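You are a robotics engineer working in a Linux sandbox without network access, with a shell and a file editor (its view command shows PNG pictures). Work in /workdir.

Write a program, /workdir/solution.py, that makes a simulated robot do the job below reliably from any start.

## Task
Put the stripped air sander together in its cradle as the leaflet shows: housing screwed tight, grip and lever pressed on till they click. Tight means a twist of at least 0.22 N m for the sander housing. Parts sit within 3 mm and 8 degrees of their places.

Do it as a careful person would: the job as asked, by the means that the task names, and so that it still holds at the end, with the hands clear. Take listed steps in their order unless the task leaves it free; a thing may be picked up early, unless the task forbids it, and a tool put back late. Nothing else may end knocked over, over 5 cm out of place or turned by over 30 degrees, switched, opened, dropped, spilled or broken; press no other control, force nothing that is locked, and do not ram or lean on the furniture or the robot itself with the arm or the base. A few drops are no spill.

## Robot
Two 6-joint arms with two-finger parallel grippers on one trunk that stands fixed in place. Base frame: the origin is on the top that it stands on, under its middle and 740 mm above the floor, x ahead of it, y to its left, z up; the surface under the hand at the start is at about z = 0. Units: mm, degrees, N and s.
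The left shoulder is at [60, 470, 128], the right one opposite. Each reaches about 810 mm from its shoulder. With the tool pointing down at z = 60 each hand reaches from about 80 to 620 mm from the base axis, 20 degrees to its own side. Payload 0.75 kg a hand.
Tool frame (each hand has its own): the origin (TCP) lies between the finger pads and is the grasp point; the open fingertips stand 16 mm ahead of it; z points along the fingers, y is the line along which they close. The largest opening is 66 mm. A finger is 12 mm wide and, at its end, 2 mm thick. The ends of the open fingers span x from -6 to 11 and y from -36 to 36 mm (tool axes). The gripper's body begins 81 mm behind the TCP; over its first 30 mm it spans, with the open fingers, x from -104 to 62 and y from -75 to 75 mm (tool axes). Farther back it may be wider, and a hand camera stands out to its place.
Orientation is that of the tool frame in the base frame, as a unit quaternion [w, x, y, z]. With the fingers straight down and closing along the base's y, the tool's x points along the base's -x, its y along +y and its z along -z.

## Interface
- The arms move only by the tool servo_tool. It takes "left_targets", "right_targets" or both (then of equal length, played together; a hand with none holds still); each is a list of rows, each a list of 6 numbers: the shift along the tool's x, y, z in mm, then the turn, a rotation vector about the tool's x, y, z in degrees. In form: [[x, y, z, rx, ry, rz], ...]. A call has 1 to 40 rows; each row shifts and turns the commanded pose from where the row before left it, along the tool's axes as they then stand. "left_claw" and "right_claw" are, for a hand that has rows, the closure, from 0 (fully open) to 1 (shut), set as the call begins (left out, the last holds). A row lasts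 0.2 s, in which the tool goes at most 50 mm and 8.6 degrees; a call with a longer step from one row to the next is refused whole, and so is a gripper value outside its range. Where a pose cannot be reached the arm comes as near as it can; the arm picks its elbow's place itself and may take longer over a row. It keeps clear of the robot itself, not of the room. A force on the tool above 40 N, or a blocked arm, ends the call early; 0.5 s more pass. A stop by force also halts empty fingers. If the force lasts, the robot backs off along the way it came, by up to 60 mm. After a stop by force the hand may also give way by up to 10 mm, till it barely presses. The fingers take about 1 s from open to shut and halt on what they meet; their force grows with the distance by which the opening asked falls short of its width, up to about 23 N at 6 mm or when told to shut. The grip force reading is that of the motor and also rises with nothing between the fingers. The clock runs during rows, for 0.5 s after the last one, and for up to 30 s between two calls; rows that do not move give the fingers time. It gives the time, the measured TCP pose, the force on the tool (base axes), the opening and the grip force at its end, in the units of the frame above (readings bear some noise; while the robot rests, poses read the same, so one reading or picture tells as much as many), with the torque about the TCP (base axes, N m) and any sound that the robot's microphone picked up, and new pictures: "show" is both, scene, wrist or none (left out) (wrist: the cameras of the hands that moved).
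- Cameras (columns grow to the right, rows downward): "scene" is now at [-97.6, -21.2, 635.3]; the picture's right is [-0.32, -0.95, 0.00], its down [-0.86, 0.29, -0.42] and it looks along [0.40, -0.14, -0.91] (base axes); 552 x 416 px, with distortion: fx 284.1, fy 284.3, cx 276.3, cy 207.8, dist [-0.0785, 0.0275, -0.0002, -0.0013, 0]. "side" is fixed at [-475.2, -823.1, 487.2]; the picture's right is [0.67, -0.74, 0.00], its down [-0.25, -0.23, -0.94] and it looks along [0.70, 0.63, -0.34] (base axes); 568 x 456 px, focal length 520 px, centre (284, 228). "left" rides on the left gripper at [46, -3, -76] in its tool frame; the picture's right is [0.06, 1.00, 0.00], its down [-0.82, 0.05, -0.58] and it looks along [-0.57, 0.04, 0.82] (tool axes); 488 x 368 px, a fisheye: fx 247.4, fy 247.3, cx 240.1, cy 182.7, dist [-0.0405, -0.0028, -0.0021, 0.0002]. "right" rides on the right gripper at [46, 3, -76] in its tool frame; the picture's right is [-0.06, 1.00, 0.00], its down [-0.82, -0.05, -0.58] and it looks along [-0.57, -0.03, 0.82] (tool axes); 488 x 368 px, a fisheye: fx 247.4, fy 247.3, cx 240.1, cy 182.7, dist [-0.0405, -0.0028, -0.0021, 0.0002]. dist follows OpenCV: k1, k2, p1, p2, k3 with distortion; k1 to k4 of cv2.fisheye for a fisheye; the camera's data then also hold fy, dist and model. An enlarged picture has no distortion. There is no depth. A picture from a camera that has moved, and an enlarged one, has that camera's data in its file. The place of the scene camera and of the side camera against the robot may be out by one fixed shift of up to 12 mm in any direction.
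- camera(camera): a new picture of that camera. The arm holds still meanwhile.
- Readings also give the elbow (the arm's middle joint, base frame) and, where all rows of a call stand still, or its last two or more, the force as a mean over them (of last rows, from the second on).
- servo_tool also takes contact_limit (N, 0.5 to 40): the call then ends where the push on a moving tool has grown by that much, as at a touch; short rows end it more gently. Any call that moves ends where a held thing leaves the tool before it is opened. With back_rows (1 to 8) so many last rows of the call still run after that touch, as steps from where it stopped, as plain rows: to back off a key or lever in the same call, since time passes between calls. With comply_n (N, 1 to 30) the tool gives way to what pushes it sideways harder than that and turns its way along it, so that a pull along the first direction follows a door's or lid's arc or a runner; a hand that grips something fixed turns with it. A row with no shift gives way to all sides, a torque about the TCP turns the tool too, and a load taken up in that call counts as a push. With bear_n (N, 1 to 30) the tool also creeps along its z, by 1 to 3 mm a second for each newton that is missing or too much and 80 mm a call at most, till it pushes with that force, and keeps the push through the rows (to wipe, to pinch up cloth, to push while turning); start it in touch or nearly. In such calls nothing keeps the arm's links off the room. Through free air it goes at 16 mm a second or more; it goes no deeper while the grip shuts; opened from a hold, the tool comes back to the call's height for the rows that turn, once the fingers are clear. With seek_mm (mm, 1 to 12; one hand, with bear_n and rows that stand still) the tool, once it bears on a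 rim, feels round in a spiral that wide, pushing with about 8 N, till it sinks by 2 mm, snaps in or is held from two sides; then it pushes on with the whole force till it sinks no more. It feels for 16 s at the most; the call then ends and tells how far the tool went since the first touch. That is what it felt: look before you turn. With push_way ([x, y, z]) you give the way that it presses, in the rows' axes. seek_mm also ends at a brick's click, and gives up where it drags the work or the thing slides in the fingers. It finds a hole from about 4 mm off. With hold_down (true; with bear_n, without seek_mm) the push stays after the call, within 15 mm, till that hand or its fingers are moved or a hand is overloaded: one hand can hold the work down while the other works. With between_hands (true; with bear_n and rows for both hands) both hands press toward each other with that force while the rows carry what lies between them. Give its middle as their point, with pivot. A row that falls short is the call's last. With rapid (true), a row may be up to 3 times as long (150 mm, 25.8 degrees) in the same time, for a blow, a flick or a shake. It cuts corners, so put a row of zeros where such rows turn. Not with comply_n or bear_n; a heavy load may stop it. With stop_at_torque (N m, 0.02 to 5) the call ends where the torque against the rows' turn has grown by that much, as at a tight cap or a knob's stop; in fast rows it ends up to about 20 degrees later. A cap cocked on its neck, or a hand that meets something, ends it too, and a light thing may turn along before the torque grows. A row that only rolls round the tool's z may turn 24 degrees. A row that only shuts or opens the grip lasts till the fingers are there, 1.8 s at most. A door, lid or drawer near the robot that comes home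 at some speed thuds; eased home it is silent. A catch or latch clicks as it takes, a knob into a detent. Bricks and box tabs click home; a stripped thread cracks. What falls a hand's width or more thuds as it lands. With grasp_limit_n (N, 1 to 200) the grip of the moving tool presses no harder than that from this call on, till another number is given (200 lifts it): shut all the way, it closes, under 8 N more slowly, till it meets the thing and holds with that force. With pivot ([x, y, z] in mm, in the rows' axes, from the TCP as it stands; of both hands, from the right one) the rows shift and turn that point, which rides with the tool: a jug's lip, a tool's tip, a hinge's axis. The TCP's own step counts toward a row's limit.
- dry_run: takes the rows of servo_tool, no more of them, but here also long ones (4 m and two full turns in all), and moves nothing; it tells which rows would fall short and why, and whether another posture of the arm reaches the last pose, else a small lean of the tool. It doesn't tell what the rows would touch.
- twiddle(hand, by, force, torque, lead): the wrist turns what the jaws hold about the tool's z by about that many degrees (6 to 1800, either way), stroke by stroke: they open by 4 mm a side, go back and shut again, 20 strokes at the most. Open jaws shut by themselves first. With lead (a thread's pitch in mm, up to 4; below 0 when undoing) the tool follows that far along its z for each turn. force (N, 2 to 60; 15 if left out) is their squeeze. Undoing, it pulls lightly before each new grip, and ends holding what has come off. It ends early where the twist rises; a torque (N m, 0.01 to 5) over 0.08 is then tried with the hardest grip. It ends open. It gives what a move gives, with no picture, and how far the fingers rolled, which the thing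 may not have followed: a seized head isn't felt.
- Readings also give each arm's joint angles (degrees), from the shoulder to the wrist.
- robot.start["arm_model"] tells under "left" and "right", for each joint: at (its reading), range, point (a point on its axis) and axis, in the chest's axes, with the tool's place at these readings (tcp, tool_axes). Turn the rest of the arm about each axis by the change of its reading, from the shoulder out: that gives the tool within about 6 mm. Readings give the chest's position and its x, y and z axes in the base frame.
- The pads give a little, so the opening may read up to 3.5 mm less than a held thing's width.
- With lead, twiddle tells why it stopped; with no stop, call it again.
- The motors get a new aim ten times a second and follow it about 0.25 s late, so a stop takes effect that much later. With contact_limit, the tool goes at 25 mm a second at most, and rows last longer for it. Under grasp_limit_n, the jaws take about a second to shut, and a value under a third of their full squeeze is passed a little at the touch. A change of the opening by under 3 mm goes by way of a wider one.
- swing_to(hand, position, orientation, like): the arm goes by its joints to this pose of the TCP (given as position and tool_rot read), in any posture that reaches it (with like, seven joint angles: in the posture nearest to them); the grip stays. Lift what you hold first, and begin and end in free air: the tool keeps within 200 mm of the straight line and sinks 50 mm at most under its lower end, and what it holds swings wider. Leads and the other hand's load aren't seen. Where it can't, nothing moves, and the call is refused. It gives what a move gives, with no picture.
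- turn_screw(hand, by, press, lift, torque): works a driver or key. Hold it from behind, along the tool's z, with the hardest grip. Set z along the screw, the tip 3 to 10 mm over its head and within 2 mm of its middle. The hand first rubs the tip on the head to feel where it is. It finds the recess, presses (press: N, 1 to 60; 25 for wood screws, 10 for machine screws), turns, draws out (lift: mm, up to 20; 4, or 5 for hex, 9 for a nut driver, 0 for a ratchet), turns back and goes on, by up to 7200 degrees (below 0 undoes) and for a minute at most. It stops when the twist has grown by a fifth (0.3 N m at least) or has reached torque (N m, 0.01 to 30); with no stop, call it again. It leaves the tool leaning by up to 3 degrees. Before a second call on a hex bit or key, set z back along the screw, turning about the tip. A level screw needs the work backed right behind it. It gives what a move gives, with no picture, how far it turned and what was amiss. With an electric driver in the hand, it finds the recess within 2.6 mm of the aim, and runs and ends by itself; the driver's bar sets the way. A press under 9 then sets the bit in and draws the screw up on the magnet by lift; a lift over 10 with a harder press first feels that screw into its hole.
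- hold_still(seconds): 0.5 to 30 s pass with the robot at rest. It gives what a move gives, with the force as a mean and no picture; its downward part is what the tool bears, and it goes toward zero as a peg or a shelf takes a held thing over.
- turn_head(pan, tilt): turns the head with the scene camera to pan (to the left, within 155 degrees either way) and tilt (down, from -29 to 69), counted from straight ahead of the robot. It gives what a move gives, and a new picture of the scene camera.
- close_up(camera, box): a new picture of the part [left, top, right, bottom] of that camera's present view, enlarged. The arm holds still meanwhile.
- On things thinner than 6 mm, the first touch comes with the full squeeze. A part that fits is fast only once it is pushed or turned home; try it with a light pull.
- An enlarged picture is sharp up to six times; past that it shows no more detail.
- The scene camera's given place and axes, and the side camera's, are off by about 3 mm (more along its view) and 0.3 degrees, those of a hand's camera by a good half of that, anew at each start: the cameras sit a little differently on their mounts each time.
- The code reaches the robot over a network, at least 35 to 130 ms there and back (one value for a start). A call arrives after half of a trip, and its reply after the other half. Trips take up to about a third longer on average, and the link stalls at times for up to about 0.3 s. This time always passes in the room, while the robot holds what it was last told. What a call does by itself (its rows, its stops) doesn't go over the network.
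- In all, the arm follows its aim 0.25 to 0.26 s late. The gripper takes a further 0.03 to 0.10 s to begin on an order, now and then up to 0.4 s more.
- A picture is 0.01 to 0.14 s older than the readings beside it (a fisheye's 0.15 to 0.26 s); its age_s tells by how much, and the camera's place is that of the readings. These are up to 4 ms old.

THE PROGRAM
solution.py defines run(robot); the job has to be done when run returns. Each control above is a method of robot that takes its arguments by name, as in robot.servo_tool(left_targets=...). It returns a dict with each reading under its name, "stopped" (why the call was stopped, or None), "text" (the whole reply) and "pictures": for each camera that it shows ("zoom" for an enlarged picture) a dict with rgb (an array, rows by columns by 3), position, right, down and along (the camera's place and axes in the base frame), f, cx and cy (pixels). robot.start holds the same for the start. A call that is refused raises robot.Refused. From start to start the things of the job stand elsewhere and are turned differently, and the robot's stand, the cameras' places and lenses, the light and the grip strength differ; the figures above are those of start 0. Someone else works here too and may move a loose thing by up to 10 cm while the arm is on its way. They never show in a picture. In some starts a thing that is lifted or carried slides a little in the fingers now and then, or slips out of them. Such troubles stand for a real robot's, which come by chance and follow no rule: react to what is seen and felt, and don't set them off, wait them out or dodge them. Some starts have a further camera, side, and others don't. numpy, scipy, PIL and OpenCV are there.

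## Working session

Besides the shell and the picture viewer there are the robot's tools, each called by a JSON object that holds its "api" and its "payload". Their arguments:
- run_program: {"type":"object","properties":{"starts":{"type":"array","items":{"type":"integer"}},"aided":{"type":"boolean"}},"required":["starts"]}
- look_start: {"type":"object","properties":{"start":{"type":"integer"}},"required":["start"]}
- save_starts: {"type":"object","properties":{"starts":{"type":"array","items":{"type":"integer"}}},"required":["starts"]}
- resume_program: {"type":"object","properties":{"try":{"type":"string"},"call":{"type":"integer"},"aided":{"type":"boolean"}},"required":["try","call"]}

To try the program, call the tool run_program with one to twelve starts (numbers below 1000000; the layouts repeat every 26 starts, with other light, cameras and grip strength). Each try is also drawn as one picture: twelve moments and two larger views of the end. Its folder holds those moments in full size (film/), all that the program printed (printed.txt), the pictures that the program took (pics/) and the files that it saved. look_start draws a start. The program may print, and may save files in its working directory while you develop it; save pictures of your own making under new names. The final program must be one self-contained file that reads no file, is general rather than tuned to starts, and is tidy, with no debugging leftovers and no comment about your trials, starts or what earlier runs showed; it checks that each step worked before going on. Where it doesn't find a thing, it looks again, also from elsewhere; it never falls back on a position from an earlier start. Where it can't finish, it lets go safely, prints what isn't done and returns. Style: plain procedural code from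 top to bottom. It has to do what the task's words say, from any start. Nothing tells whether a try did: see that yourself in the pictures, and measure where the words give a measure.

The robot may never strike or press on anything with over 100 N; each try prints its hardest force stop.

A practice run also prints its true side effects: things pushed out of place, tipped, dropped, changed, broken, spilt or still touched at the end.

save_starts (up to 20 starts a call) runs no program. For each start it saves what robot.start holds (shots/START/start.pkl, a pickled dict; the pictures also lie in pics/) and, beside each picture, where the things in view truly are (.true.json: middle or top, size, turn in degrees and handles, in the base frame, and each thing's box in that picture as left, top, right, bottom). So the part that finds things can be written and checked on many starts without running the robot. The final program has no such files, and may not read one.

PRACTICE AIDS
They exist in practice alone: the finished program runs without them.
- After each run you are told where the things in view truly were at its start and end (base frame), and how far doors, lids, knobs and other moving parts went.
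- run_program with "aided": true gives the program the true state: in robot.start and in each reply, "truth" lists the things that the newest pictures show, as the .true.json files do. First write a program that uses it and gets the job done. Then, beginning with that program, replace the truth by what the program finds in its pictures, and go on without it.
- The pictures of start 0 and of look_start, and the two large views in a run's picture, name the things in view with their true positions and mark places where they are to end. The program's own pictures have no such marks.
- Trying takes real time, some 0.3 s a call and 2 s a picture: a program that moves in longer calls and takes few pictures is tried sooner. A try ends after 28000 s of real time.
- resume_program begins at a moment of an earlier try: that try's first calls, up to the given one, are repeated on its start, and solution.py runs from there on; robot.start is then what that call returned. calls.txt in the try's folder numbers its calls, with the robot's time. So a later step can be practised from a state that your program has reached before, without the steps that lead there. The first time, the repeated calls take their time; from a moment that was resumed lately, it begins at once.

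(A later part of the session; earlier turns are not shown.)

```bash
cd /workdir && ls && wc -l src/* && cat runs/048_start45/printed.txt | cut -c1-220 | tail -120
```

```text
ba.py
body.py
build.py
devlib.py
dims.py
ed.py
final_A.py
lib.py
mont.py
p.sh
pics
plot.py
runs
sh.py
shots
slides.py
solution.py
src
src_ctx10
src_ctx2
src_ctx3
src_ctx4
src_ctx5
src_ctx6
src_ctx7
src_ctx9
start0
t1.py
t10.py
t11.py
t12.py
t13.py
t14.py
t15.py
t16.py
t17.py
t18.py
t19.py
t2.py
t20.py
t21.py
t22.py
t23.py
t24.py
t25.py
t26.py
t27.py
t28.py
t29.py
t3.py
t30.py
t31.py
t32.py
t33.py
t34.py
t35.py
t36.py
t37.py
t38.py
t39.py
t4.py
t40.py
t41.py
t42.py
t43.py
t5.py
t6.py
t7.py
t8.py
t9.py
tmp
  123 src/a_geom.py
  174 src/b_models.py
  198 src/c_vision.py
  210 src/d_arm.py
   83 src/e_look.py
   48 src/f_survey.py
  466 src/g_parts.py
  237 src/h_job.py
   20 src/t_cal.py
   15 src/t_dry.py
   16 src/t_dry2.py
   16 src/t_ik.py
   10 src/t_pin.py
   15 src/t_sur.py
   30 src/t_top.py
   32 src/t_vane.py
   89 src/x_dev.py
    9 src/x_draw.py
   46 src/y_drop.py
 1837 total
   [f2961_lever c414]  lever m0.72/197 [ 2.59 -2.05 -4.43 -4.3  -2.61 -5.23]
   [f2962_lever c414]  lever m0.72/197 [ 0.21 -0.5  -1.13 -1.71 -0.58 -0.27]
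   [f2963_lever c414]  lever m0.72/197 [ 2.59 -2.05 -4.43 -4.3  -2.61 -5.23]
   [f2964_lever c414]  lever m0.72/197 [ 0.21 -0.5  -1.13 -1.71 -0.58 -0.27]
   [f2965_lever c414]  lever m0.72/197 [-0.15  3.95 -4.62 10.6   1.32  4.73]
   [f2966_lever c414]  lever m0.72/197 [ 0.12  0.08 -0.06  0.14 -0.03 -0.02]
   [f2967_lever c414]  lever m0.72/197 [-0.15  3.95 -4.62 10.6   1.32  4.73]
   [f2968_lever c414]  lever m0.72/197 [ 0.12  0.08 -0.06  0.14 -0.03 -0.02]
   [f2970_lever c414]  lever m0.73/197 [-1.11 -0.14 -0.75 -0.61  2.43  0.51]
   [f2972_lever c414]  lever m0.73/197 [-1.11 -0.14 -0.75 -0.61  2.43  0.51]
   [f2978_lever c414]  lever m0.70/197 [ 1.74  0.71  3.16  3.38 -4.71 -1.87]
   [f2981_lever c414]  lever m0.71/197 [ 1.97  1.36  4.18 -2.2  -8.74 -5.67]
   [f2982_lever c414]  lever m0.70/197 [-0.88 -0.54  0.22 -0.71 -0.37  0.06]
   [f2990_lever c414]  lever m0.72/197 [ 0.02  0.52  0.14 -0.21 -0.44 -0.35]
   [f2993_lever c414]  lever m0.72/197 [-2.17 -0.85  9.21 -1.86 -1.89  4.56]
   [f2994_lever c414]  lever m0.72/197 [-0.14 -0.03  0.07  0.04  0.08 -0.01]
   [f2999_lever c414]  lever m0.73/197 [ 0.12 -0.89 -4.68 -1.8  -1.72  4.6 ]
   [f3000_lever c414]  lever m0.72/197 [ 0.08  0.02 -0.03 -0.01 -0.09 -0.02]
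   [f3003_lever c414]  lever m0.73/197 [ 5.68  2.02 -6.66  5.35 -3.44  2.81]
   [f3004_lever c414]  lever m0.74/197 [ 2.56 -0.38 -0.34  0.34 -1.57 -0.09]
   [f3014_lever c414]  lever m0.73/197 [ 3.28  1.51 -1.1   0.79 -9.   -2.35]
   [f3018_lever c414]  lever m0.74/197 [ 3.69  0.95 -3.76 -0.54 -9.47 -3.01]
   [f3041_lever c417]  lever m0.54/197 [-0.39  0.5  -4.01 -2.09  0.48  3.64]
   [f3042_lever c417]  lever m0.54/197 [-0.18 -0.09 -0.57 -0.35  0.15  0.11]
   [f3043_lever c417]  lever m0.54/197 [-0.39  0.5  -4.01 -2.09  0.48  3.64]
   [f3044_lever c417]  lever m0.54/197 [-0.18 -0.09 -0.57 -0.35  0.15  0.11]
   [f3045_lever c417]  lever m0.48/159 [-0.1  -0.84 -2.78 -0.05  0.5   0.89]
   [f3046_lever c417]  lever m0.82/193 [ 1.85 -1.78 -1.38 -4.41 -1.09 -2.53]
   [f3047_lever c417]  lever m0.48/159 [-0.1  -0.84 -2.78 -0.05  0.5   0.89]
   [f3048_lever c417]  lever m0.82/193 [ 1.85 -1.78 -1.38 -4.41 -1.09 -2.53]
   [f3049_lever c417]  lever m0.27/160 [ 0.38  2.03 -1.56  1.78 -0.58 -0.95]
   [f3050_lever c417]  lever m0.26/159 [ 0.69  0.41  0.39  1.76 -1.11  0.27]
   [f3051_lever c417]  lever m0.27/160 [ 0.38  2.03 -1.56  1.78 -0.58 -0.95]
   [f3052_lever c417]  lever m0.26/159 [ 0.69  0.41  0.39  1.76 -1.11  0.27]
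   [f3053_lever c417]  lever m0.53/158 [ 3.91  0.17 -6.61  1.02 -7.55  2.37]
   [f3054_lever c417]  lever m0.59/158 [ 1.53  1.97 -0.99  1.47 -2.5   0.44]
   [f3055_lever c417]  lever m0.53/158 [ 3.91  0.17 -6.61  1.02 -7.55  2.37]
   [f3056_lever c417]  lever m0.59/158 [ 1.53  1.97 -0.99  1.47 -2.5   0.44]
   [f3075_lever c417]  lever m0.77/197 [ 0.77 -0.72 -0.37  1.05 -1.25 -4.22]
   [f3076_lever c417]  lever m0.79/197 [-1.03 -0.76  0.24 -0.05 -0.24 -0.01]
   [f3084_lever c417]  lever m0.72/197 [-1.7   0.54 -7.55 -0.45  1.7   0.88]
   [f3091_lever c417]  lever m0.71/197 [ 4.96  0.12 -7.3  -0.92 -8.19 -4.42]
   [f3137_lever c420]  lever m0.60/176 [ 2.48 -0.53  5.38  0.23 -1.41 -0.47]
   [f3138_lever c420]  lever m0.74/176 [ 2.79 -4.44 -0.68 -3.25 -4.41 -2.99]
   [f3139_lever c420]  lever m0.60/176 [ 2.48 -0.53  5.38  0.23 -1.41 -0.47]
   [f3140_lever c420]  lever m0.74/176 [ 2.79 -4.44 -0.68 -3.25 -4.41 -2.99]
   [f3141_lever c420]  lever m0.53/197 [-1.03  1.53  3.36 -0.93 -0.43  4.29]
   [f3142_lever c420]  lever m0.51/197 [-0.98 -0.89 -1.23 -1.56  0.78 -2.33]
   [f3143_lever c420]  lever m0.53/197 [-1.03  1.53  3.36 -0.93 -0.43  4.29]
   [f3144_lever c420]  lever m0.51/197 [-0.98 -0.89 -1.23 -1.56  0.78 -2.33]
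   [f3145_lever c420]  lever m0.53/197 [  1.04   1.41 -10.5   -1.07   0.08   4.36]
   [f3146_lever c420]  lever m0.52/197 [-1.04 -0.82 -1.01 -1.33  0.96 -2.14]
   [f3147_lever c420]  lever m0.53/197 [  1.04   1.41 -10.5   -1.07   0.08   4.36]
   [f3148_lever c420]  lever m0.52/197 [-1.04 -0.82 -1.01 -1.33  0.96 -2.14]
   [f3149_lever c420]  lever m0.51/158 [ 1.95  0.3  -2.15 -0.1  -5.29  2.73]
   [f3150_lever c420]  lever m0.40/197 [ 2.33  1.43 -4.63  0.78 -2.48 -1.63]
   [f3151_lever c420]  lever m0.51/158 [ 1.95  0.3  -2.15 -0.1  -5.29  2.73]
   [f3152_lever c420]  lever m0.40/197 [ 2.33  1.43 -4.63  0.78 -2.48 -1.63]
   [f3158_lever c420]  lever m0.71/197 [ 2.48 -1.8  -2.87 -7.59 -4.3  -2.56]
   [f3160_lever c420]  lever m0.71/197 [ 2.48 -1.8  -2.87 -7.59 -4.3  -2.56]
   [f3169_lever c420]  lever m0.75/197 [ 0.9   2.17 -1.42  6.84  0.29  5.12]
   [f3170_lever c420]  lever m0.75/197 [ 1.33  0.41  0.15  0.08 -0.09  3.96]
   [f3172_lever c420]  lever m0.75/197 [-0.84 -0.28 -0.01 -1.33  3.36  3.7 ]
   [f3173_lever c420]  lever m0.75/197 [-1.76  3.12  3.47  4.62  2.91  3.49]
   [f3178_lever c420]  lever m0.76/197 [-1.04  0.85 -4.27  0.08  2.09  0.48]
   [f3190_lever c420]  lever m0.72/197 [-1.99 -1.3   1.59 -1.43  5.62  2.15]
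   [f3233_lever c423]  lever m0.49/159 [  3.92  -3.67 -10.83  -5.44  -2.36   3.32]
   [f3234_lever c423]  lever m0.52/159 [ 1.26 -0.49 -1.05  0.77 -1.84  4.23]
   [f3235_lever c423]  lever m0.49/159 [  3.92  -3.67 -10.83  -5.44  -2.36   3.32]
   [f3236_lever c423]  lever m0.52/159 [ 1.26 -0.49 -1.05  0.77 -1.84  4.23]
   [f3237_lever c423]  lever m0.42/160 [ 1.21  0.69 -1.69 -0.85  0.56 -3.54]
   [f3238_lever c423]  lever m0.52/159 [-1.38  0.11 -1.37 -0.6   1.   -0.85]
   [f3239_lever c423]  lever m0.42/160 [ 1.21  0.69 -1.69 -0.85  0.56 -3.54]
   [f3240_lever c423]  lever m0.52/159 [-1.38  0.11 -1.37 -0.6   1.   -0.85]
   [f3241_lever c423]  lever m0.71/197 [-2.54 -0.8  -3.03 -2.26  6.38 -5.35]
   [f3242_lever c423]  lever m0.68/197 [-0.25  0.71 -0.16 -0.25  0.09  0.03]
   [f3243_lever c423]  lever m0.71/197 [-2.54 -0.8  -3.03 -2.26  6.38 -5.35]
   [f3244_lever c423]  lever m0.68/197 [-0.25  0.71 -0.16 -0.25  0.09  0.03]
   [f3245_lever c423]  lever m0.55/167 [-1.42 -1.57 -3.23 -3.73  4.83 -4.98]
   [f3246_lever c423]  lever m0.65/197 [-0.1  -1.6   0.02 -1.99  0.71  0.01]
   [f3247_lever c423]  lever m0.55/167 [-1.42 -1.57 -3.23 -3.73  4.83 -4.98]
   [f3248_lever c423]  lever m0.65/197 [-0.1  -1.6   0.02 -1.99  0.71  0.01]
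   [f3253_lever c423]  lever m0.76/197 [-0.3   0.76 -4.13  5.19 -0.62  4.82]
   [f3254_lever c423]  lever m0.76/197 [-0.26 -0.08  0.04 -0.12  0.27  0.09]
   [f3255_lever c423]  lever m0.76/197 [-0.3   0.76 -4.13  5.19 -0.62  4.82]
   [f3256_lever c423]  lever m0.76/197 [-0.26 -0.08  0.04 -0.12  0.27  0.09]
   [f3265_lever c423]  lever m0.90/197 [ 2.89 -0.92 -8.73 -0.43 -1.82 -5.09]
   [f3266_lever c423]  lever m0.86/197 [ 1.32 -0.4  -0.49 -0.63 -1.87 -0.07]
   [f3268_lever c423]  lever m0.78/197 [ 0.03 -1.76  2.52 -3.18 -0.41 -0.11]
   [f3281_lever c423]  lever m0.71/197 [-1.22  0.69  9.39 -1.   -2.32  3.94]
   [f3282_lever c423]  lever m0.72/197 [ 0.03  1.    0.48  0.09 -0.45 -0.04]
   [f3284_lever c423]  lever m0.75/197 [-1.85 -0.61  0.26 -0.76  1.98  0.41]
   [f3286_lever c423]  lever m0.72/197 [-0.03  0.1  -1.16 -0.07 -0.03  0.18]
   [f3287_lever c423]  lever m0.76/197 [-0.5  -1.78 -4.09 -7.52 -3.18  4.7 ]
   [f3288_lever c423]  lever m0.76/197 [-0.28 -0.1  -0.01 -0.18  0.33  0.05]
   [f3298_lever c423]  lever m0.77/197 [ 2.28 -1.82 -0.32 -1.29 -3.9   0.62]
   [f3329_lever c426]  lever m0.40/197 [-0.57 -0.53  0.45 -2.27  0.67 -0.11]
   [f3330_lever c426]  lever m0.48/197 [ 1.87  1.63 -1.89  8.16 -4.1   0.17]
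   [f3331_lever c426]  lever m0.45/197 [ -0.05   4.06 -10.21   0.92   0.17   4.87]
   [f3332_lever c426]  lever m0.18/197 [ 0.87 -1.85 -3.86 -1.06  0.54  2.88]
   [f3333_lever c426]  lever m0.76/197 [-6.22 -7.21 12.01 -5.88  9.33 -3.54]
   [f3334_lever c426]  lever m0.42/171 [ 0.35  2.67  1.1  10.09 -2.24  2.39]
   [f3335_lever c426]  lever m0.41/197 [ 1.75 -3.21  2.02 -3.19 -4.91  1.35]
   [f3336_lever c426]  lever m0.27/197 [-0.52 -1.81  1.75 -5.93 -0.84 -1.74]
   [f3337_lever c426]  lever m0.17/181 [ 1.25  4.72 -3.11 13.67 -0.61  0.44]
   [f3338_lever c426]  lever m0.81/197 [-4.62 -5.06  1.39 -6.48  9.37 -3.27]
   [f3339_lever c426]  lever m0.19/172 [ 0.85 -0.08 -2.23 -0.76  1.41  2.12]
   settle c427 True [0.4 0.3 3. ] [ 0.2 -0.1 -0.3]
   lower to 34.8 c437 True [-0.6 -3.5 32.6] [-1.8 -8.2 26.5] [ -2.8 -12.5  19.6] [ -3.5 -16.9  14. ] [ -5.1 -21.4   7.1] [ -5.9 -24.8   2.1] [ -5.6 -25.9   1.2] [ -5.4 -26.2   1. ] [ -5.5 -26.4   0.9] [ -5.2 -27.3   0.4]
   take_hold c439 23.2
   [f3340_housing c444] [ 0.58 -0.41  0.28  0.03 -0.1  -0.04] cradle m1.00/86  foot m0.97/37 [-0.02  0.38  0.    0.    0.    0.  ] housing m0.31/107 [-0.02  0.49  0.34  0.   -0.   -0.04]
   [f3341_lever c444]  lever m0.75/181 [ 0.89  1.83  0.02  0.17 -1.43 -0.32]
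   check_held c444 (array([-36.51,   0.29,  26.16]), array([ 0.  , -0.03, -1.  ]), 23.2)
   settle c445 True [0.4 0.2 3.9] [ 0.2 -0.2  0.1]
   <servo_tool c450> | heard: snap
   lower to 82.8 c453 False [0.6 0.5 9.6] [0.1 0.4 6.9] [0.1 0.2 2.7] [0.2 0.4 1.8] [0.2 0.3 1.1] [0.2 0.4 1.1] [0.3 0.5 1. ] [0.3 0.6 1. ] [ 0.4 -0.3  0.2] F [-0.2, -0.2, 12.6]
   press_home c453 (True, np.float64(83.9), [-0.2, -0.2, 12.6])
The sander is assembled.
                                                                                                                                                                                                                            
real 3198 | securing the lever c135: the lever is no longer where it was | securing the lever c187: the lever is no longer where it was | securing the lever c239: the lever is no longer where it was
```

```bash
cd /workdir && cat src/g_parts.py
```

```text
# ---------------------------------------------------------------- finding parts

def detail(thing):
    return apply(thing['T'], thing['model']['middle']), thing['model']['radius'] + 10


def loose(kind, T, sideways, up, tilt, twist):
    return body(kind, T, (sideways, sideways, up, tilt, tilt, twist * bool(MODELS[kind]['period'])))


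def surroundings(arm, shot):
    return [hand_in(arm, shot), *(body(name, T) for name, T in arm['places'].items())]


def rust_at(shot, T, points):
    """How much of the vanes' colour a shot shows at points of a thing at T."""
    view = shot['views'][-1]
    return sample(view, project(view, shot['T'], apply(T, points)[None]), 1)[0, :, 3]


def vane_rust(shot, T):
    """Bright light can bleach a vane's top, so its sides count as well."""
    return np.percentile(rust_at(shot, T, list(itertools.product(range(-4, 5), (-1.2, 0, 1.2), range(9, 22, 3)))), 80)


def is_there(shot, part, least):
    """Whether a fitted part is truly there: a vane tells by its colour, the two plates differ by the pocket."""
    if part['kind'] == 'vane':
        return part['match'] > least and vane_rust(shot, part['T']) > 12
    if 'plate' in part['kind'] and part['match'] > least:
        plate = body('upper plate', part['T'])
        fit(shot, [plate], (1.0,))
        return (plate['matches'][1] > 0.45) == (part['kind'] == 'upper plate')
    return part['match'] > least


def confirm(arm, shot, kind, guess):
    """The pose of a part of this kind that a shot shows near a guess, or None."""
    part = loose(kind, guess, 3, 0.3, 0, 6) if tilt_of(guess) < 1 else loose(kind, guess, 3, 2, 2, 6)
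    fit(shot, [part], (3, 2, 1.5, 1, 0.7), surroundings(arm, shot))
    return part['T'] if is_there(shot, part, part['model']['least']) else None


def candidates(view, eye, kind, middle, levels):
    """Scores and poses of what looks like a part of this kind, on any of these levels near middle."""
    yaws = np.arange(0, MODELS[kind]['period'] or 1, 6)
    return [found for z in levels for found in scan(view, eye, [kind], middle, 135, 1.5, yaws, z)[:3] if found[0] > 0.3]


def look_down(arm, point):
    hand = arm['hand']
    view = viewpoint(point, bearing_from(hand, point), lean_to_reach(hand, point), 185)
    move(arm, raised(tool_pose(arm), 10), view, pace=40, opening=66)
    if arm['adrift']:
        swing(arm, view)
    return dict(look(arm, (point, 135)), slack=np.zeros(6))


def park(arm):
    if norm(tool_pose(arm)[:3, 3] - PARKED[arm['hand']][:3, 3]) > 40:
        move(arm, raised(tool_pose(arm), max(10, 200 - height(arm))), PARKED[arm['hand']], pace=40)
        with contextlib.suppress(arm['robot'].Refused):
            swing(arm, PARKED[arm['hand']])


def likely_places(arm, kind, levels):
    """Look over the whole table with the head camera; gives places that may hold the part, best first."""
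    robot, found = arm['robot'], []
    park(arm)
    view = robot.turn_head(pan=-10, tilt=62)['pictures']['scene']
    eye = camera_pose(view)
    for x, y in itertools.product((110, 350), (-500, -260, -20, 220)):
        zoom = enlarge(robot, 'scene', view, eye, np.array([x, y, 20.0]), 165)
        found += candidates(zoom, eye, kind, (x, y), levels)
    places = []
    for _, T in sorted(found, key=lambda pair: -pair[0]):
        if all(norm(T[:3, 3] - place) > 70 for place in places):
            places.append(T[:3, 3])
    return places[:4]


def askew_fits(arm, kind, place):
    """Fits of a part at any height near a place, level or tilted."""
    shot = look_down(arm, np.r_[place[:2], 35])
    view, screens, period = shot['views'][-1], surroundings(arm, shot), MODELS[kind]['period']
    for tilt, z in itertools.product((0, 13, 28), range(0, 110, 14)):
        found = [pair for spin in np.unique(np.arange(6) * period / 6)
                 for pair in scan(view, shot['T'], [kind], place, 60, 2.5, np.arange(0, 360, 20), z, ry(tilt) @ rz(spin))[:1]]
        for _, guess in sorted(found, key=lambda pair: -pair[0])[:2]:
            part = loose(kind, guess, 5, 8, 6, 20)
            fit(shot, [part], (3, 2, 2, 1.5, 1), screens)
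            for _, spun in scan(view, inv(part['T']) @ shot['T'], [kind], (0, 0), 1, 1, np.arange(0, period or 1, 4))[:1]:
                part['T'] = part['T'] @ spun
            fit(shot, [part], (2, 1.5, 1, 0.7), screens)
            if tilt_of(part['T']) < 45 and 0 < detail(part)[0][2] < 150 and is_there(shot, part, part['model']['least']):
                yield part


def find_askew(arm, kind, spots):
    """The pose of a part that has come to rest askew near one of these spots."""
    best = {'match': 0}
    for place in (place for spot in spots for place in spot + ring(35, 0, n=3)):
        best = max([best, *askew_fits(arm, kind, place)], key=lambda part: part['match'])
        if best['match'] > 0.85:
            break
    if not best['match']:
        raise Mishap(f'cannot find the {kind}')
    return best['T']


def find(arm, kind, levels, hints=()):
    """The pose of a part that stands on one of these levels.

    Looks where the hand has laid it, then at the hints, then everywhere.  Failing that, the part may
    lie askew near a spot where something went wrong, or near its place.
    """
    if (laid := arm['laid'].get(kind)) is not None:
        if (T := confirm(arm, look_down(arm, laid[:3, 3]), kind, laid)) is not None:
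            return T
    for places in hints, None:
        for place in likely_places(arm, kind, levels) if places is None else places:
            shot = look_down(arm, np.r_[place[:2], levels[0] + 10])
            for z in levels:
                for _, guess in candidates(shot['views'][-1], shot['T'], kind, place, [z]):
                    if (T := confirm(arm, shot, kind, guess)) is not None:
                        return T
    return find_askew(arm, kind, [*arm['trouble spots'][::-1], *hints[:1]])


def find_holder(arm):
    """Look at the vane holder and note where it is now; gives the shot."""
    places = arm['places']
    shot = look_down(arm, places['holder'][:3, 3])
    for _, guess in scan(shot['views'][0], shot['T'], ['holder'], places['holder'][:2, 3], 130, 3, np.arange(0, 180, 3))[:2]:
        holder = loose('holder', guess, 5, 0, 0, 3)
        fit(shot, [holder], (5, 3, 2, 1, 0.8), [hand_in(arm, shot)])
        if holder['match'] > 0.7:
            places['holder'] = holder['T']
            return shot
    raise Mishap('cannot find the vane holder')


def find_vane(arm):
    """Of the vanes in the holder, the one that is farthest from the shoulder; None if it is empty."""
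    shot = find_holder(arm)
    stands = [arm['places']['holder'] @ flat(x, 0, 10) for x in range(-64, 65, 32)]
    least = max(12, *(vane_rust(shot, T) / 2 for T in stands))
    for stand in sorted(stands, key=lambda T: -norm(T[:3, 3] - shoulder(arm['hand']))):
        if vane_rust(shot, stand) > least:
            return stand
    return None


def rusty_patches(shot, middle):
    """Where a shot shows the vanes' colour, on the level of middle and near it."""
    axis = np.arange(-120, 121, 2)
    grid = middle + np.stack(np.meshgrid(axis, axis, [0]), -1)[:, :, 0]
    rusty = rust_at(shot, np.eye(4), grid.reshape(-1, 3)).reshape(grid.shape[:2]) > 15
    count, labels = cv2.connectedComponents(np.uint8(rusty))
    return [grid[labels == k].mean(0) for k in range(1, count) if (labels == k).sum() > 4]


def behind(eye, point, z):
    """Where the line of sight through a point is at height z."""
    return eye + (point - eye) * (z - eye[2]) / (point[2] - eye[2])


def floor_behind(places, eye, point):
    """The height of what the eye sees at a point: the motor, the housing, a board or the table."""
    for name, half, z in (('cradle', (25, 25), 79), ('housing', (29, 29), 64), ('holder', (80, 20), 16.2),
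                          ('cradle', (95, 80), 12), ('rest', (65, 60), 12)):
        if (abs(apply(inv(places[name]), behind(eye, point, z + 2))[:2]) < half).all():
            return z
    return 0


def find_fallen_vane(arm, housing):
    """A vane that has fallen near a spot where something went wrong, whichever side is up."""
    for spot in arm['trouble spots'][::-1]:
        for place in np.r_[spot[:2], 16] + np.vstack([[0, 0, 0], ring(70, 0, n=3)]):
            shot = look_down(arm, place)
            eye, kinds, fits = shot['T'][:3, 3], ('vane', 'lying vane', 'vane on edge'), []
            for patch, kind, yaw in itertools.product(rusty_patches(shot, place), kinds, range(0, 180, 30)):
                z = floor_behind(dict(arm['places'], housing=housing), eye, patch)
                fits.append(loose(kind, flat(*behind(eye, patch, z + MODELS[kind]['height'] / 2)[:2], z, yaw), 3, 0.5, 0, 20))
                fit(shot, fits[-1:], (3, 2, 1.5, 1, 0.6, 0.4), surroundings(arm, shot))
            if any(part['match'] > 0.72 for part in fits):
                return max(fits, key=lambda part: part['match'])
    raise Mishap('cannot find the vane that is missing')


def measure(arm, kind, T):
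    """Where a part that should be near T truly is; one that has fallen may be tilted or lie on top of something."""
    part = loose(kind, T, 4, 0.5, 5, 4) if kind == 'vane' else loose(kind, T, 4, 3, 5 * (tilt_of(T) > 1), 5)
    shot = dict(look(arm, detail(part)), slack=np.zeros(6))
    screens, reaches = surroundings(arm, shot), (4, 3, 2, 1, 0.6, 0.4, 0.4)
    fit(shot, [part], reaches, screens)
    if part['match'] < part['model']['least']:
        for rise, tilt in itertools.product((0, 12), (np.zeros(3), *ring(14, 0, n=4))):
            other = loose(kind, frame(turn(tilt) @ T[:3, :3], behind(shot['T'][:3, 3], T[:3, 3], T[2, 3] + rise)), 5, 8, 8, 8)
            fit(shot, [other], reaches, screens)
            part = other if other['match'] > max(part['match'], 0.75) else part
    if not is_there(shot, part, 0.5):
        raise Mishap(f'the {kind} is no longer where it was')
    return part['T']


def facing(kind, T, yaw):
    """Of the poses in which a part looks the same as in T, the one turned nearest to yaw."""
    period = MODELS[kind]['period']
    return T @ flat(yaw=yaw - yaw_of(T) - (wrap(yaw - yaw_of(T), period) if period else 0))


def upright(T, z):
    """T set upright about the point of its axis at height z."""
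    return flat(*apply(T, [0, 0, z]) - z * UP, yaw_of(T))


# ---------------------------------------------------------------- handling parts
# A grasp is the tool's pose in the frame of a part.  arm['load'] is the kind of part in the fingers and
# arm['held'] its pose in the tool frame.  built holds the kind and the pose on the cradle of each part of the work.

SNAP_FITS = ('grip', 'lever')
SLIPS = ((0, 0), (4, 0), (8, 0), (-4, 0), (0, 9), (0, -9), (4, 9), (4, -9))


def holding(arm):
    width = MODELS[arm['load']]['width'] if arm['load'] else np.inf
    return max(width - 4.5, 0.8) < arm['gap'] < width + 1.5


def take_hold(arm, kind, T, grasp):
    """Come down on a part that is at T, along its axis, and shut the fingers on it."""
    tips = grasp @ FINGERTIPS
    if settle(arm, T @ raised(tips, MODELS[kind]['height'] + 10 - tips[2, 3]), within=1.0):
        lower(arm, (T @ tips)[2, 3], axis=T[:3, 2])
    if height(arm) > (T @ tips)[2, 3] + 3:
        raise Blocked(f'cannot get the fingers round the {kind}')
    ease(arm)
    set_fingers(arm, 0)
    arm['load'], arm['held'] = kind, inv(tool_pose(arm)) @ T
    if not holding(arm):
        raise Mishap(f'the fingers have missed the {kind}')


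def reach_for(arm, kind, T, grasp):
    """Go to a thing that was seen at T, measure it from close by and take hold of it; gives its pose.

    The hand follows the tilt of a thing that lies askew; a vane or the grip rights itself in the fingers.
    """
    def to_take(pose):
        return upright(pose, level) if tilt_of(pose) < 6 or kind in ('vane', 'grip') else pose

    shape, level = MODELS[kind], apply(grasp, TIP)[2]
    over = to_take(T) @ raised(grasp, shape['height'] - level + 15)
    move(arm, raised(over, 30), over, pace=40, opening=shape['width'] + 12)
    T = to_take(measure(arm, kind, T))
    take_hold(arm, kind, T, grasp)
    return T


def drag(arm, kind, T, grasp, step):
    reach_for(arm, kind, T, grasp)
    move(arm, moved(tool_pose(arm), np.r_[step, 0, 0, 0]), pace=4)
    let_go(arm, 80)


def pick(arm, kind, T, grasp):
    T = reach_for(arm, kind, T, grasp)
    if arm['home'] is None:
        arm['home'] = T
    move(arm, raised(tool_pose(arm), 55), pace=10)
    if not holding(arm):
        raise Mishap(f'the {kind} has slipped out of the fingers')


def best_fit(shot, parts, screens):
    """Fit guesses at a part, the likeliest first, till one is good; gives the best."""
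    best = None
    for part in parts:
        fit(shot, [part], (3, 2, 1, 0.6, 0.4, 0.4), screens)
        if best is None or part['match'] > best['match'] + 0.03:
            best = part
        if best['match'] > part['model']['good']:
            break
    return best


def sight_work(arm, built, guide, part):
    """Take a shot of the work and of a part at it; correct the arm's model, the foot's pose and the guide's.

    Gives the shot and what may hide the part in it.
    """
    cradle = body('cradle', arm['places']['cradle'])
    work = {name: body(kind, cradle['T'] @ T) for name, (kind, T) in built.items()}
    for name in {'foot', guide}:
        work[name]['slack'] = np.array([1, 1, 0, 0, 0, 0.7] if name == 'foot' else [1, 1, 1, 0, 0, 4.0])
    marks = [cradle, *(thing for thing in work.values() if thing['slack'].any())]
    shot = look(arm, (cradle['T'][:3, 3] + 30 * UP, 110), detail(part))
    fit(shot, marks, (4, 3, 2, 1, 0.6, 0.5), [hand_in(arm, shot), part, *(t for t in work.values() if not t['slack'].any())])
    if cradle['match'] < 0.5:
        raise Mishap('cannot make out the cradle')
    believe(arm, shot)
    shot['slack'] = np.zeros(6)
    if guide == 'rotor' and work[guide]['match'] < 0.75:
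        turned = (dict(work[guide], T=work[guide]['T'] @ flat(yaw=yaw)) for yaw in (0, 12, -12, 24, -24, 36))
        work[guide] = best_fit(shot, turned, [hand_in(arm, shot), part, work['foot']])
    for name in {'foot', guide}:
        if work[name]['match'] > 0.5:
            built[name] = (built[name][0], inv(cradle['T']) @ work[name]['T'])
    return shot, [hand_in(arm, shot), *work.values()]


def placed(arm, built, name):
    return arm['places']['cradle'] @ built[name][1]


def check_held(arm, built, guide):
    """Measure where the tool is against the work, and how the part sits in the fingers."""
    kind = arm['load']
    if not holding(arm):
        raise Mishap('the part has slipped out of the fingers')
    shot, screens = sight_work(arm, built, guide, body(kind, tool_pose(arm) @ arm['held']))
    tips = tool_pose(arm) @ FINGERTIPS
    guesses = (raised(tips @ frame(ry(tilt), -TIP @ ry(tilt).T) @ arm['held'], -drop)
               for drop, tilt in SLIPS if kind != 'vane' or not tilt)
    part = best_fit(shot, (loose(kind, T, 2, 1.5, 3, 3) for T in guesses), [dict(screens[0], model=hand_model(arm['gap'] + 2.6))])
    if part['match'] < 0.65 * part['model']['good']:
        raise Mishap(f'cannot make out the {kind} in the fingers')
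    arm['held'] = inv(tool_pose(arm)) @ part['T']


def resting_poses(shot, kind, T):
    """Guesses at a part that should be at T, but may stand proud or be turned."""
    yaws = np.arange(0, MODELS[kind]['period'], 2)
    for z in (0, 4, 9, 15, 22, 30, 38):
        yield raised(T, z)
        if len(yaws):
            for _, turned in scan(shot['views'][-1], shot['T'], [kind], T[:2, 3], 1, 1, yaws, T[2, 3] + z)[:1]:
                yield facing(kind, turned, yaw_of(T))


def inspect(arm, kind, built, guide, seat, grasp):
    """Where a part that should be at seat, on the guide, truly is; None if it isn't on the work."""
    T = placed(arm, built, guide) @ seat
    view = raised(T @ grasp, max(118, T[2, 3] + MODELS[kind]['height'] + 22) - apply(T @ grasp, TIP)[2])
    if norm(between(tool_pose(arm), view)) > 12:
        move(arm, raised(tool_pose(arm), max(0, apply(view, TIP)[2] - height(arm))), raised(view, 10), view)
    shot, screens = sight_work(arm, built, guide, body(kind, T))
    T = placed(arm, built, guide) @ seat
    part = best_fit(shot, (loose(kind, guess, 1, 3, 2, 5) for guess in resting_poses(shot, kind, T)), screens)
    return part['T'] if is_there(shot, part, 0.55) and part['T'][2, 3] > T[2, 3] - 4 else None


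def feed(arm, z):
    """Lower the held part to about height z, wiggling it where it catches; if it then sinks too far, it is drawn back."""
    for push, radius in ((4, 3), (7, 5), (10, 0)):
        if lower(arm, z, arm['held'], push, 3.5) or height(arm, arm['held']) < z + 2.5 or arm['snapped']:
            return True
        if not radius or not holding(arm):
            return False
        wiggle(arm, radius)
        if (sunk := z - height(arm, arm['held'])) > 1 and not arm['snapped']:
            move(arm, raised(tool_pose(arm), sunk + 2), pace=4)


def press_home(arm):
    """Press the held part on till it is heard to snap in."""
    for _ in range(7):
        if arm['snapped'] or strain(arm) > 11 or slide(arm, -2 * UP, pace=1.5)['stopped']:
            break
    return arm['snapped']


def insert(arm, built, guide, seat, entry, end):
    """Bring the held part over its seat on the guide, and down from height entry, where it meets the work, to end."""
    def hovering(clear):
        T = placed(arm, built, guide) @ seat
        return raised(T, entry + clear - T[2, 3])

    kind, high = arm['load'], hovering(15) @ inv(arm['held'])
    move(arm, raised(tool_pose(arm), max(0, high[2, 3] - 10 - tool_pose(arm)[2, 3])), raised(high, 15), high)
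    for _ in range(4):
        check_held(arm, built, guide)
        if settle(arm, hovering(4), arm['held']) and feed(arm, end) and (kind not in SNAP_FITS or press_home(arm)):
            return
        ease(arm)
        move(arm, raised(tool_pose(arm), 18 + entry - height(arm, arm['held'])), pace=10)
    raise Mishap(f'the {kind} does not go in')


def let_go(arm, z):
    """Open the fingers a little and draw them straight up to height z."""
    width = max(arm['gap'], MODELS[arm['load']]['width'] if arm['load'] else 0)
    ease(arm)
    set_fingers(arm, width + np.clip(width, 5, 8))
    arm['load'] = None
    move(arm, raised(tool_pose(arm), max(z - height(arm), 2)), pace=10)


def put_down(arm, T):
    """Set the held part down at T, by the arm's model alone, and draw the hand up."""
    over = raised(T, 30) @ inv(arm['held'])
    move(arm, raised(tool_pose(arm), 20), raised(over, 80), over)
    settle(arm, raised(T, 10), arm['held'])
    arm['laid'][arm['load']] = T
    feed(arm, T[2, 3] - 1)
    let_go(arm, height(arm) + 55)


def retrieve(arm, kind, T, grasp):
    """Pick up a round part that has fallen; if it has to be taken from another side, go by way of its first place."""
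    for spin in 0, 60, -60:
        try:
            pick(arm, kind, T, flat(yaw=spin) @ grasp)
        except Blocked:
            let_go(arm, height(arm) + 40)
            continue
        if spin:
            put_down(arm, arm['home'])
            pick(arm, kind, arm['home'], grasp)
        return
    raise Mishap(f'cannot get at the {kind} from any side')


def free_hand(arm):
    """After a mishap: note the spot, put a part that is still held back where it came from, and withdraw the arm."""
    spot = tool_pose(arm)[:3, 3]
    if height(arm) < 185 and all(norm((spot - other)[:2]) > 40 for other in arm['trouble spots']):
        arm['trouble spots'].append(spot)
    if holding(arm) and arm['home'] is not None:
        put_down(arm, arm['home'])
    let_go(arm, 150)
    park(arm)


def sits_right(kind, T, goal):
    """Whether a part is in its place; the rotor is free to spin, and a snap fit has to be heard."""
    limits = (2, 2, 1.6, 3, 3, 45 if kind == 'rotor' else 7)
    return T is not None and kind not in SNAP_FITS and (abs(between(goal, T)) < limits).all()


def install(arm, built, name, kind, guide, seat, grasp, entry, end, levels, hints=(), yaw=None):
    """One try at fetching a part and putting it at seat, on the guide; an earlier try may have left it on the work.

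    The hand takes it facing yaw, or else straight ahead, as nearly as the part allows.
    """
    T = inspect(arm, kind, built, guide, seat, grasp) if arm['brought'] == name else None
    if not sits_right(kind, T, placed(arm, built, guide) @ seat):
        if T is None:
            T = find(arm, kind, levels, hints)
            T = facing(kind, T, (bearing_from(arm['hand'], T[:3, 3]) if yaw is None else yaw) - wrap(yaw_of(grasp) + 180))
        (pick if arm['home'] is None or kind == 'lever' else retrieve)(arm, kind, T, grasp)
        arm['brought'], arm['snapped'] = name, False
        insert(arm, built, guide, seat, entry, end)
        let_go(arm, max(118, end + MODELS[kind]['height'] + 20))
        if kind in SNAP_FITS:
            T = placed(arm, built, guide) @ seat
        elif not sits_right(kind, T := inspect(arm, kind, built, guide, seat, grasp), placed(arm, built, guide) @ seat):
            raise Mishap(f'the {kind} does not sit right')
    built[name] = (kind, inv(arm['places']['cradle']) @ T)


def clear_of(floor, grasp):
    """The least height of a part at which the fingers that hold it stay clear of a floor."""
    return floor + 1.5 - apply(grasp, TIP)[2] + 5 * abs(grasp[2, 0])
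```

```bash
cd /workdir && cat src/h_job.py
```

```text
# ---------------------------------------------------------------- the job
# Heights are those over the table.  The bench holds both arms and what has been built.

def take_turn(bench, hand):
    """Park the other arm; gives the arm that is to work."""
    park(bench['left' if hand == 'right' else 'right'])
    bench['working'] = hand
    return bench[hand]


def get_bearings(bench, name):
    for hand in SIDE:
        swing(bench[hand], PARKED[hand])
    boards = find_boards(bench['robot'])
    arm = take_turn(bench, 'right')
    arm['places'] = survey(arm, boards, [('rest', 0, 190), ('holder', 0, 170), ('cradle', 100, 170),
                                         ('cradle', 0, 200), ('cradle', -100, 170)])
    arm = take_turn(bench, 'left')
    arm['places'] = survey(arm, boards, [('tray', -60, 170), ('cradle', 0, 200), ('cradle', 20, 150), ('tray', 0, 210)])


def stack_part(bench, name, kind, seat, entry, depth, floor):
    """Take a motor part from the tray, depth below its top, and put it at its seat on the foot."""
    arm, built = take_turn(bench, 'left'), bench['built']
    T = placed(arm, built, 'foot') @ seat
    tip = T[:3, 3] + (MODELS[kind]['height'] - depth) * UP
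    grasp = inv(T) @ tool_at(tip, bearing_from('left', tip), lean_to_reach('left', tip))
    install(arm, built, name, kind, 'foot', seat, grasp, entry, max(T[2, 3] + 0.5, clear_of(floor, grasp)),
            (18, 12, 0), [arm['places'][board][:3, 3] for board in ('tray', 'cradle')])


def prepare_vanes(bench, name):
    """If the holder is too near the shoulder, slide it out a little."""
    arm = take_turn(bench, 'right')
    find_holder(arm)
    T = facing('holder', arm['places']['holder'], bearing_from('right', arm['places']['holder'][:3, 3]))
    travel = min(150 - norm((apply(T, [-64, 0, 0]) - shoulder('right'))[:2]), 34)
    on_cradle = inv(arm['places']['cradle']) @ T
    while travel > 0 and (abs(apply(on_cradle, corners(0, 80 + travel, -20, 20, 0))[:, :2]) < (99, 84)).all(1).any():
        travel -= 2
    if travel > 10:
        drag(arm, 'holder', T, tool_at([0, 0, 7], 0, lean_to_reach('right', T[:3, 3])), travel * T[:3, 0])


def read_rotor(bench):
    """Look down on the rotor and note its empty slots; True instead if a vane has been left on top of the motor."""
    arm, built = bench['right'], bench['built']
    top = apply(placed(arm, built, 'rotor'), [0, 0, 22])
    move(arm, raised(tool_pose(arm), 10), viewpoint(top, bearing_from('right', top), 0, 60), opening=40)
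    shot, _ = sight_work(arm, built, 'rotor', body('cylinder', placed(arm, built, 'cylinder')))
    slots = {angle: placed(arm, built, 'rotor') @ flat(yaw=angle) for angle in SLOTS}
    lands = np.vstack([ring(r, 22, n=90)[5:14] for r in (11, 13, 15)] + [ring(23.7, 22, n=90)[:18]])
    if sum((rust_at(shot, T, lands) > 15).sum() for T in slots.values()) > 3:
        return True
    middle = np.linspace([11, 0, 21], [15, 0, 21], 9)
    bench['empty'] = [angle for angle, T in slots.items() if np.median(rust_at(shot, T, middle)) < 7]
    return False


def stand_vane(arm):
    """Find a fallen vane; gives its pose once it stands.

    One that lies is laid on the housing, taken again with the fingers leaning forward, and put down with them leaning back.
    """
    housing = find(arm, 'housing', (0,))
    vane = find_fallen_vane(arm, housing)
    kind, middle, ahead = vane['kind'], vane['model']['height'] / 2, bearing_from('right', vane['T'][:3, 3])
    T = facing(kind, vane['T'], ahead)
    if kind == 'vane':
        return T
    lean = lean_to_reach('right', T[:3, 3]) * np.cos(np.radians(yaw_of(T) - ahead))
    stage = flat(*housing[:3, 3] + [-21, 0, 64], -90)
    pick(arm, kind, T, tool_at([0, 0, middle - 1.6], 0, lean))
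    put_down(arm, raised(stage, 2.5))
    pick(arm, kind, stage, tool_at([-2, 0, max(middle, 2.3)], 0, 45))
    put_down(arm, stage @ frame(ry(90), (-middle, 0, 14)))
    return stage @ flat(yaw=90 * (kind == 'lying vane'))


def fit_vane(bench, name, remaining):
    """The slot that points back at the arm comes first: its vane is held with the fingers leaning the other way."""
    arm, built = take_turn(bench, 'right'), bench['built']
    stray = arm['brought'] == name and read_rotor(bench)
    if len(bench['empty']) <= remaining:
        return
    rotor = placed(arm, built, 'rotor')
    away, angle = max((abs(wrap(yaw_of(rotor) + a - bearing_from('right', rotor[:3, 3]))), a) for a in bench['empty'])
    way, lean = (1, -15) if away < 146 else (-1, 10)
    seat = flat(yaw=angle) @ flat(12.1 if np.cos(np.radians(angle)) > 0.5 else 12.5, yaw=90 * (1 - way))
    grasp = tool_at([2 * way, 0, 15.5], 0, lean)
    T = inspect(arm, 'vane', built, 'rotor', seat, grasp) if stray else find_vane(arm)
    if T is None:
        T = stand_vane(arm)
    elif not stray:
        T = facing('vane', T, bearing_from('right', T[:3, 3]))
    pick(arm, 'vane', T, grasp)
    arm['brought'] = name
    insert(arm, built, 'rotor', seat, 79, clear_of(79.5, grasp))
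    let_go(arm, 110)
    if read_rotor(bench) or len(bench['empty']) > remaining:
        raise Mishap('the vane is not in its slot')


def housing_grasp(yaw):
    """A grasp with the wrist's axis on the housing's."""
    return tool_at(rz(yaw) @ [-TIP[0], 0, 48], yaw)


def set_housing(bench, name):
    """The thread takes three whole turns, so the housing is set on facing the way that it is to end."""
    arm = take_turn(bench, 'right')
    install(arm, bench['built'], name, 'housing', 'foot', flat(z=44, yaw=-2), housing_grasp(180), 93, 43, (0,))
    bench['clearing'] = arm['home'][:2, 3]


def sight_housing(arm, built, T, yaw):
    """Measure the housing, which should be near T, with the hand facing yaw; notes its pose and gives it."""
    work = {'foot': built['foot']}
    T = inspect(arm, 'housing', work, 'foot', inv(placed(arm, work, 'foot')) @ T, housing_grasp(yaw - yaw_of(T)))
    if T is None:
        raise Mishap('cannot make out the housing')
    built.update(work, housing=('housing', inv(arm['places']['cradle']) @ T))
    return T


def tighten_housing(bench, name):
    """Turn the housing, stroke by stroke, till the twist has built up; the wrist's own friction is taken off."""
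    arm, built = take_turn(bench, 'right'), bench['built']
    ahead, idle = bearing_from('right', placed(arm, built, 'foot')[:3, 3]), [0.11]
    for _ in range(8):
        T = sight_housing(arm, built, placed(arm, built, 'housing'), ahead + 130)
        take_hold(arm, 'housing', upright(T, 48), housing_grasp(ahead + 130 - yaw_of(T)))
        reply, twists = roll(arm, 135 - arm['q'][5], 8, stop_at_torque=0.15), [0, 0]
        if not reply['stopped']:
            idle.append(reply['right_moment'][2])
        while reply['stopped'] and len(twists) < 13 and min(twists[-2:]) < TWIST + 0.08:
            twists.append(roll(arm, 2.7, 1)['right_moment'][2] - np.median(idle))
        built['housing'] = ('housing', inv(arm['places']['cradle']) @ tool_pose(arm) @ arm['held'])
        let_go(arm, T[2, 3] + 86)
        if max(map(min, zip(twists, twists[1:]))) >= TWIST:
            if sight_housing(arm, built, placed(arm, built, 'foot') @ flat(z=40), ahead)[2, 3] > 41.3:
                raise Mishap('the housing binds before it is down')
            return
    raise Mishap('the housing does not get tight')


def find_lever(arm):
    return find(arm, 'lever', (13,), [arm['places']['rest'][:3, 3]])


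def across_rest(arm):
    """The way that a hand has to face beside the lever's post."""
    return wrap(yaw_of(arm['places']['rest']) + 90, 180)


def secure_lever(bench, name):
    """A lever that is off its post would fall when the grip is lifted: stand it on its peg and paddle where the housing was."""
    arm = take_turn(bench, 'right')
    T, spot = find_lever(arm), bench['clearing']
    if tilt_of(T) > 6 and norm(T[:2, 3] - spot) > 40:
        arm['home'] = flat(*spot, 0, bearing_from('right', spot) + 180) @ frame(ry(-30), (0, 0, -15.9))
        pick(arm, 'lever', T, LEVER_GRASP)
        put_down(arm, arm['home'])


def fit_grip(bench, name):
    """The fingers keep clear of the lever beside the grip, and the hand of the leaflet behind it."""
    arm, built = take_turn(bench, 'right'), bench['built']
    housing, across = placed(arm, built, 'housing'), across_rest(arm)
    seat = flat(z=58, yaw=bearing_from('right', housing[:3, 3]) - yaw_of(housing))
    install(arm, built, name, 'grip', 'housing', seat, tool_at([1.7, 0, 8], 0), housing[2, 3] + 64, housing[2, 3] + 59.5,
            (14, 12, 0), [arm['places']['rest'][:3, 3], housing[:3, 3]], across + np.copysign(30, across))


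def prepare_lever(bench, name):
    """If the lever is too near the shoulder, slide its rest out a little by the collar that bore the grip."""
    arm = take_turn(bench, 'right')
    lever = find_lever(arm)
    out = (apply(lever, [36, 0, 0]) - shoulder('right')) * [1, 1, 0]
    if norm(out) < 176:
        collar = facing('collar', find(arm, 'collar', (11.2,), [lever[:3, 3]]), across_rest(arm))
        drag(arm, 'collar', collar, tool_at([0, 0, 2], 0), out / norm(out) * min(188 - norm(out), 36))


def fit_lever(bench, name):
    arm, built = take_turn(bench, 'right'), bench['built']
    housing = placed(arm, built, 'housing')
    install(arm, built, name, 'lever', 'housing', flat(20.7, 0, 38.3), LEVER_GRASP, housing[2, 3] + 45,
            housing[2, 3] + 39.5, (13,), [arm['places']['rest'][:3, 3], housing[:3, 3]])


LEVER_GRASP = tool_at([36, 0, 12], 180)
TWIST = 0.28        # N m; a margin over what the task calls tight
STEPS = [
    ('survey', get_bearings),
    ('lower bearing', stack_part, 'bearing', flat(z=44), 94, 3.5, 47.5),
    ('lower plate', stack_part, 'lower plate', flat(z=48), 94, 9, 48),
    ('cylinder', stack_part, 'cylinder', flat(0.6, 0, 57), 86, 14, 57),
    ('rotor', stack_part, 'rotor', flat(-1, 0, 57), 94, 6, 79),
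    ('vane holder', prepare_vanes),
    *((f'vane {number + 1}', fit_vane, 4 - number) for number in range(5)),
    ('upper plate', stack_part, 'upper plate', flat(z=79), 94, 8, 79),
    ('upper bearing', stack_part, 'bearing', flat(z=84), 94, 3.5, 87.5),
    ('housing', set_housing),
    ('tightening the housing', tighten_housing),
    ('securing the lever', secure_lever),
    ('grip', fit_grip),
    ('lever rest', prepare_lever),
    ('lever', fit_lever),
]


def try_step(bench, name, step, *details):
    for _ in range(6):
        try:
            step(bench, name, *details)
            bench[bench['working']].update(home=None, snapped=False)
            return True
        except (Mishap, bench['robot'].Refused) as mishap:
            print(f'{name}: {mishap}')
            free_hand(bench[bench['working']])
    return False


def run(robot):
    bench = {'robot': robot, 'left': new_arm(robot, 'left'), 'right': new_arm(robot, 'right'), 'working': 'right',
             'built': {'foot': ('foot', np.eye(4))}, 'empty': SLOTS}
    for number, step in enumerate(STEPS):
        if not try_step(bench, *step):
            print('Not done: ' + ', '.join(name for name, *_ in STEPS[number:]))
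            break
    else:
        print('The sander is assembled.')
    for hand in SIDE:
        park(bench[hand])
```

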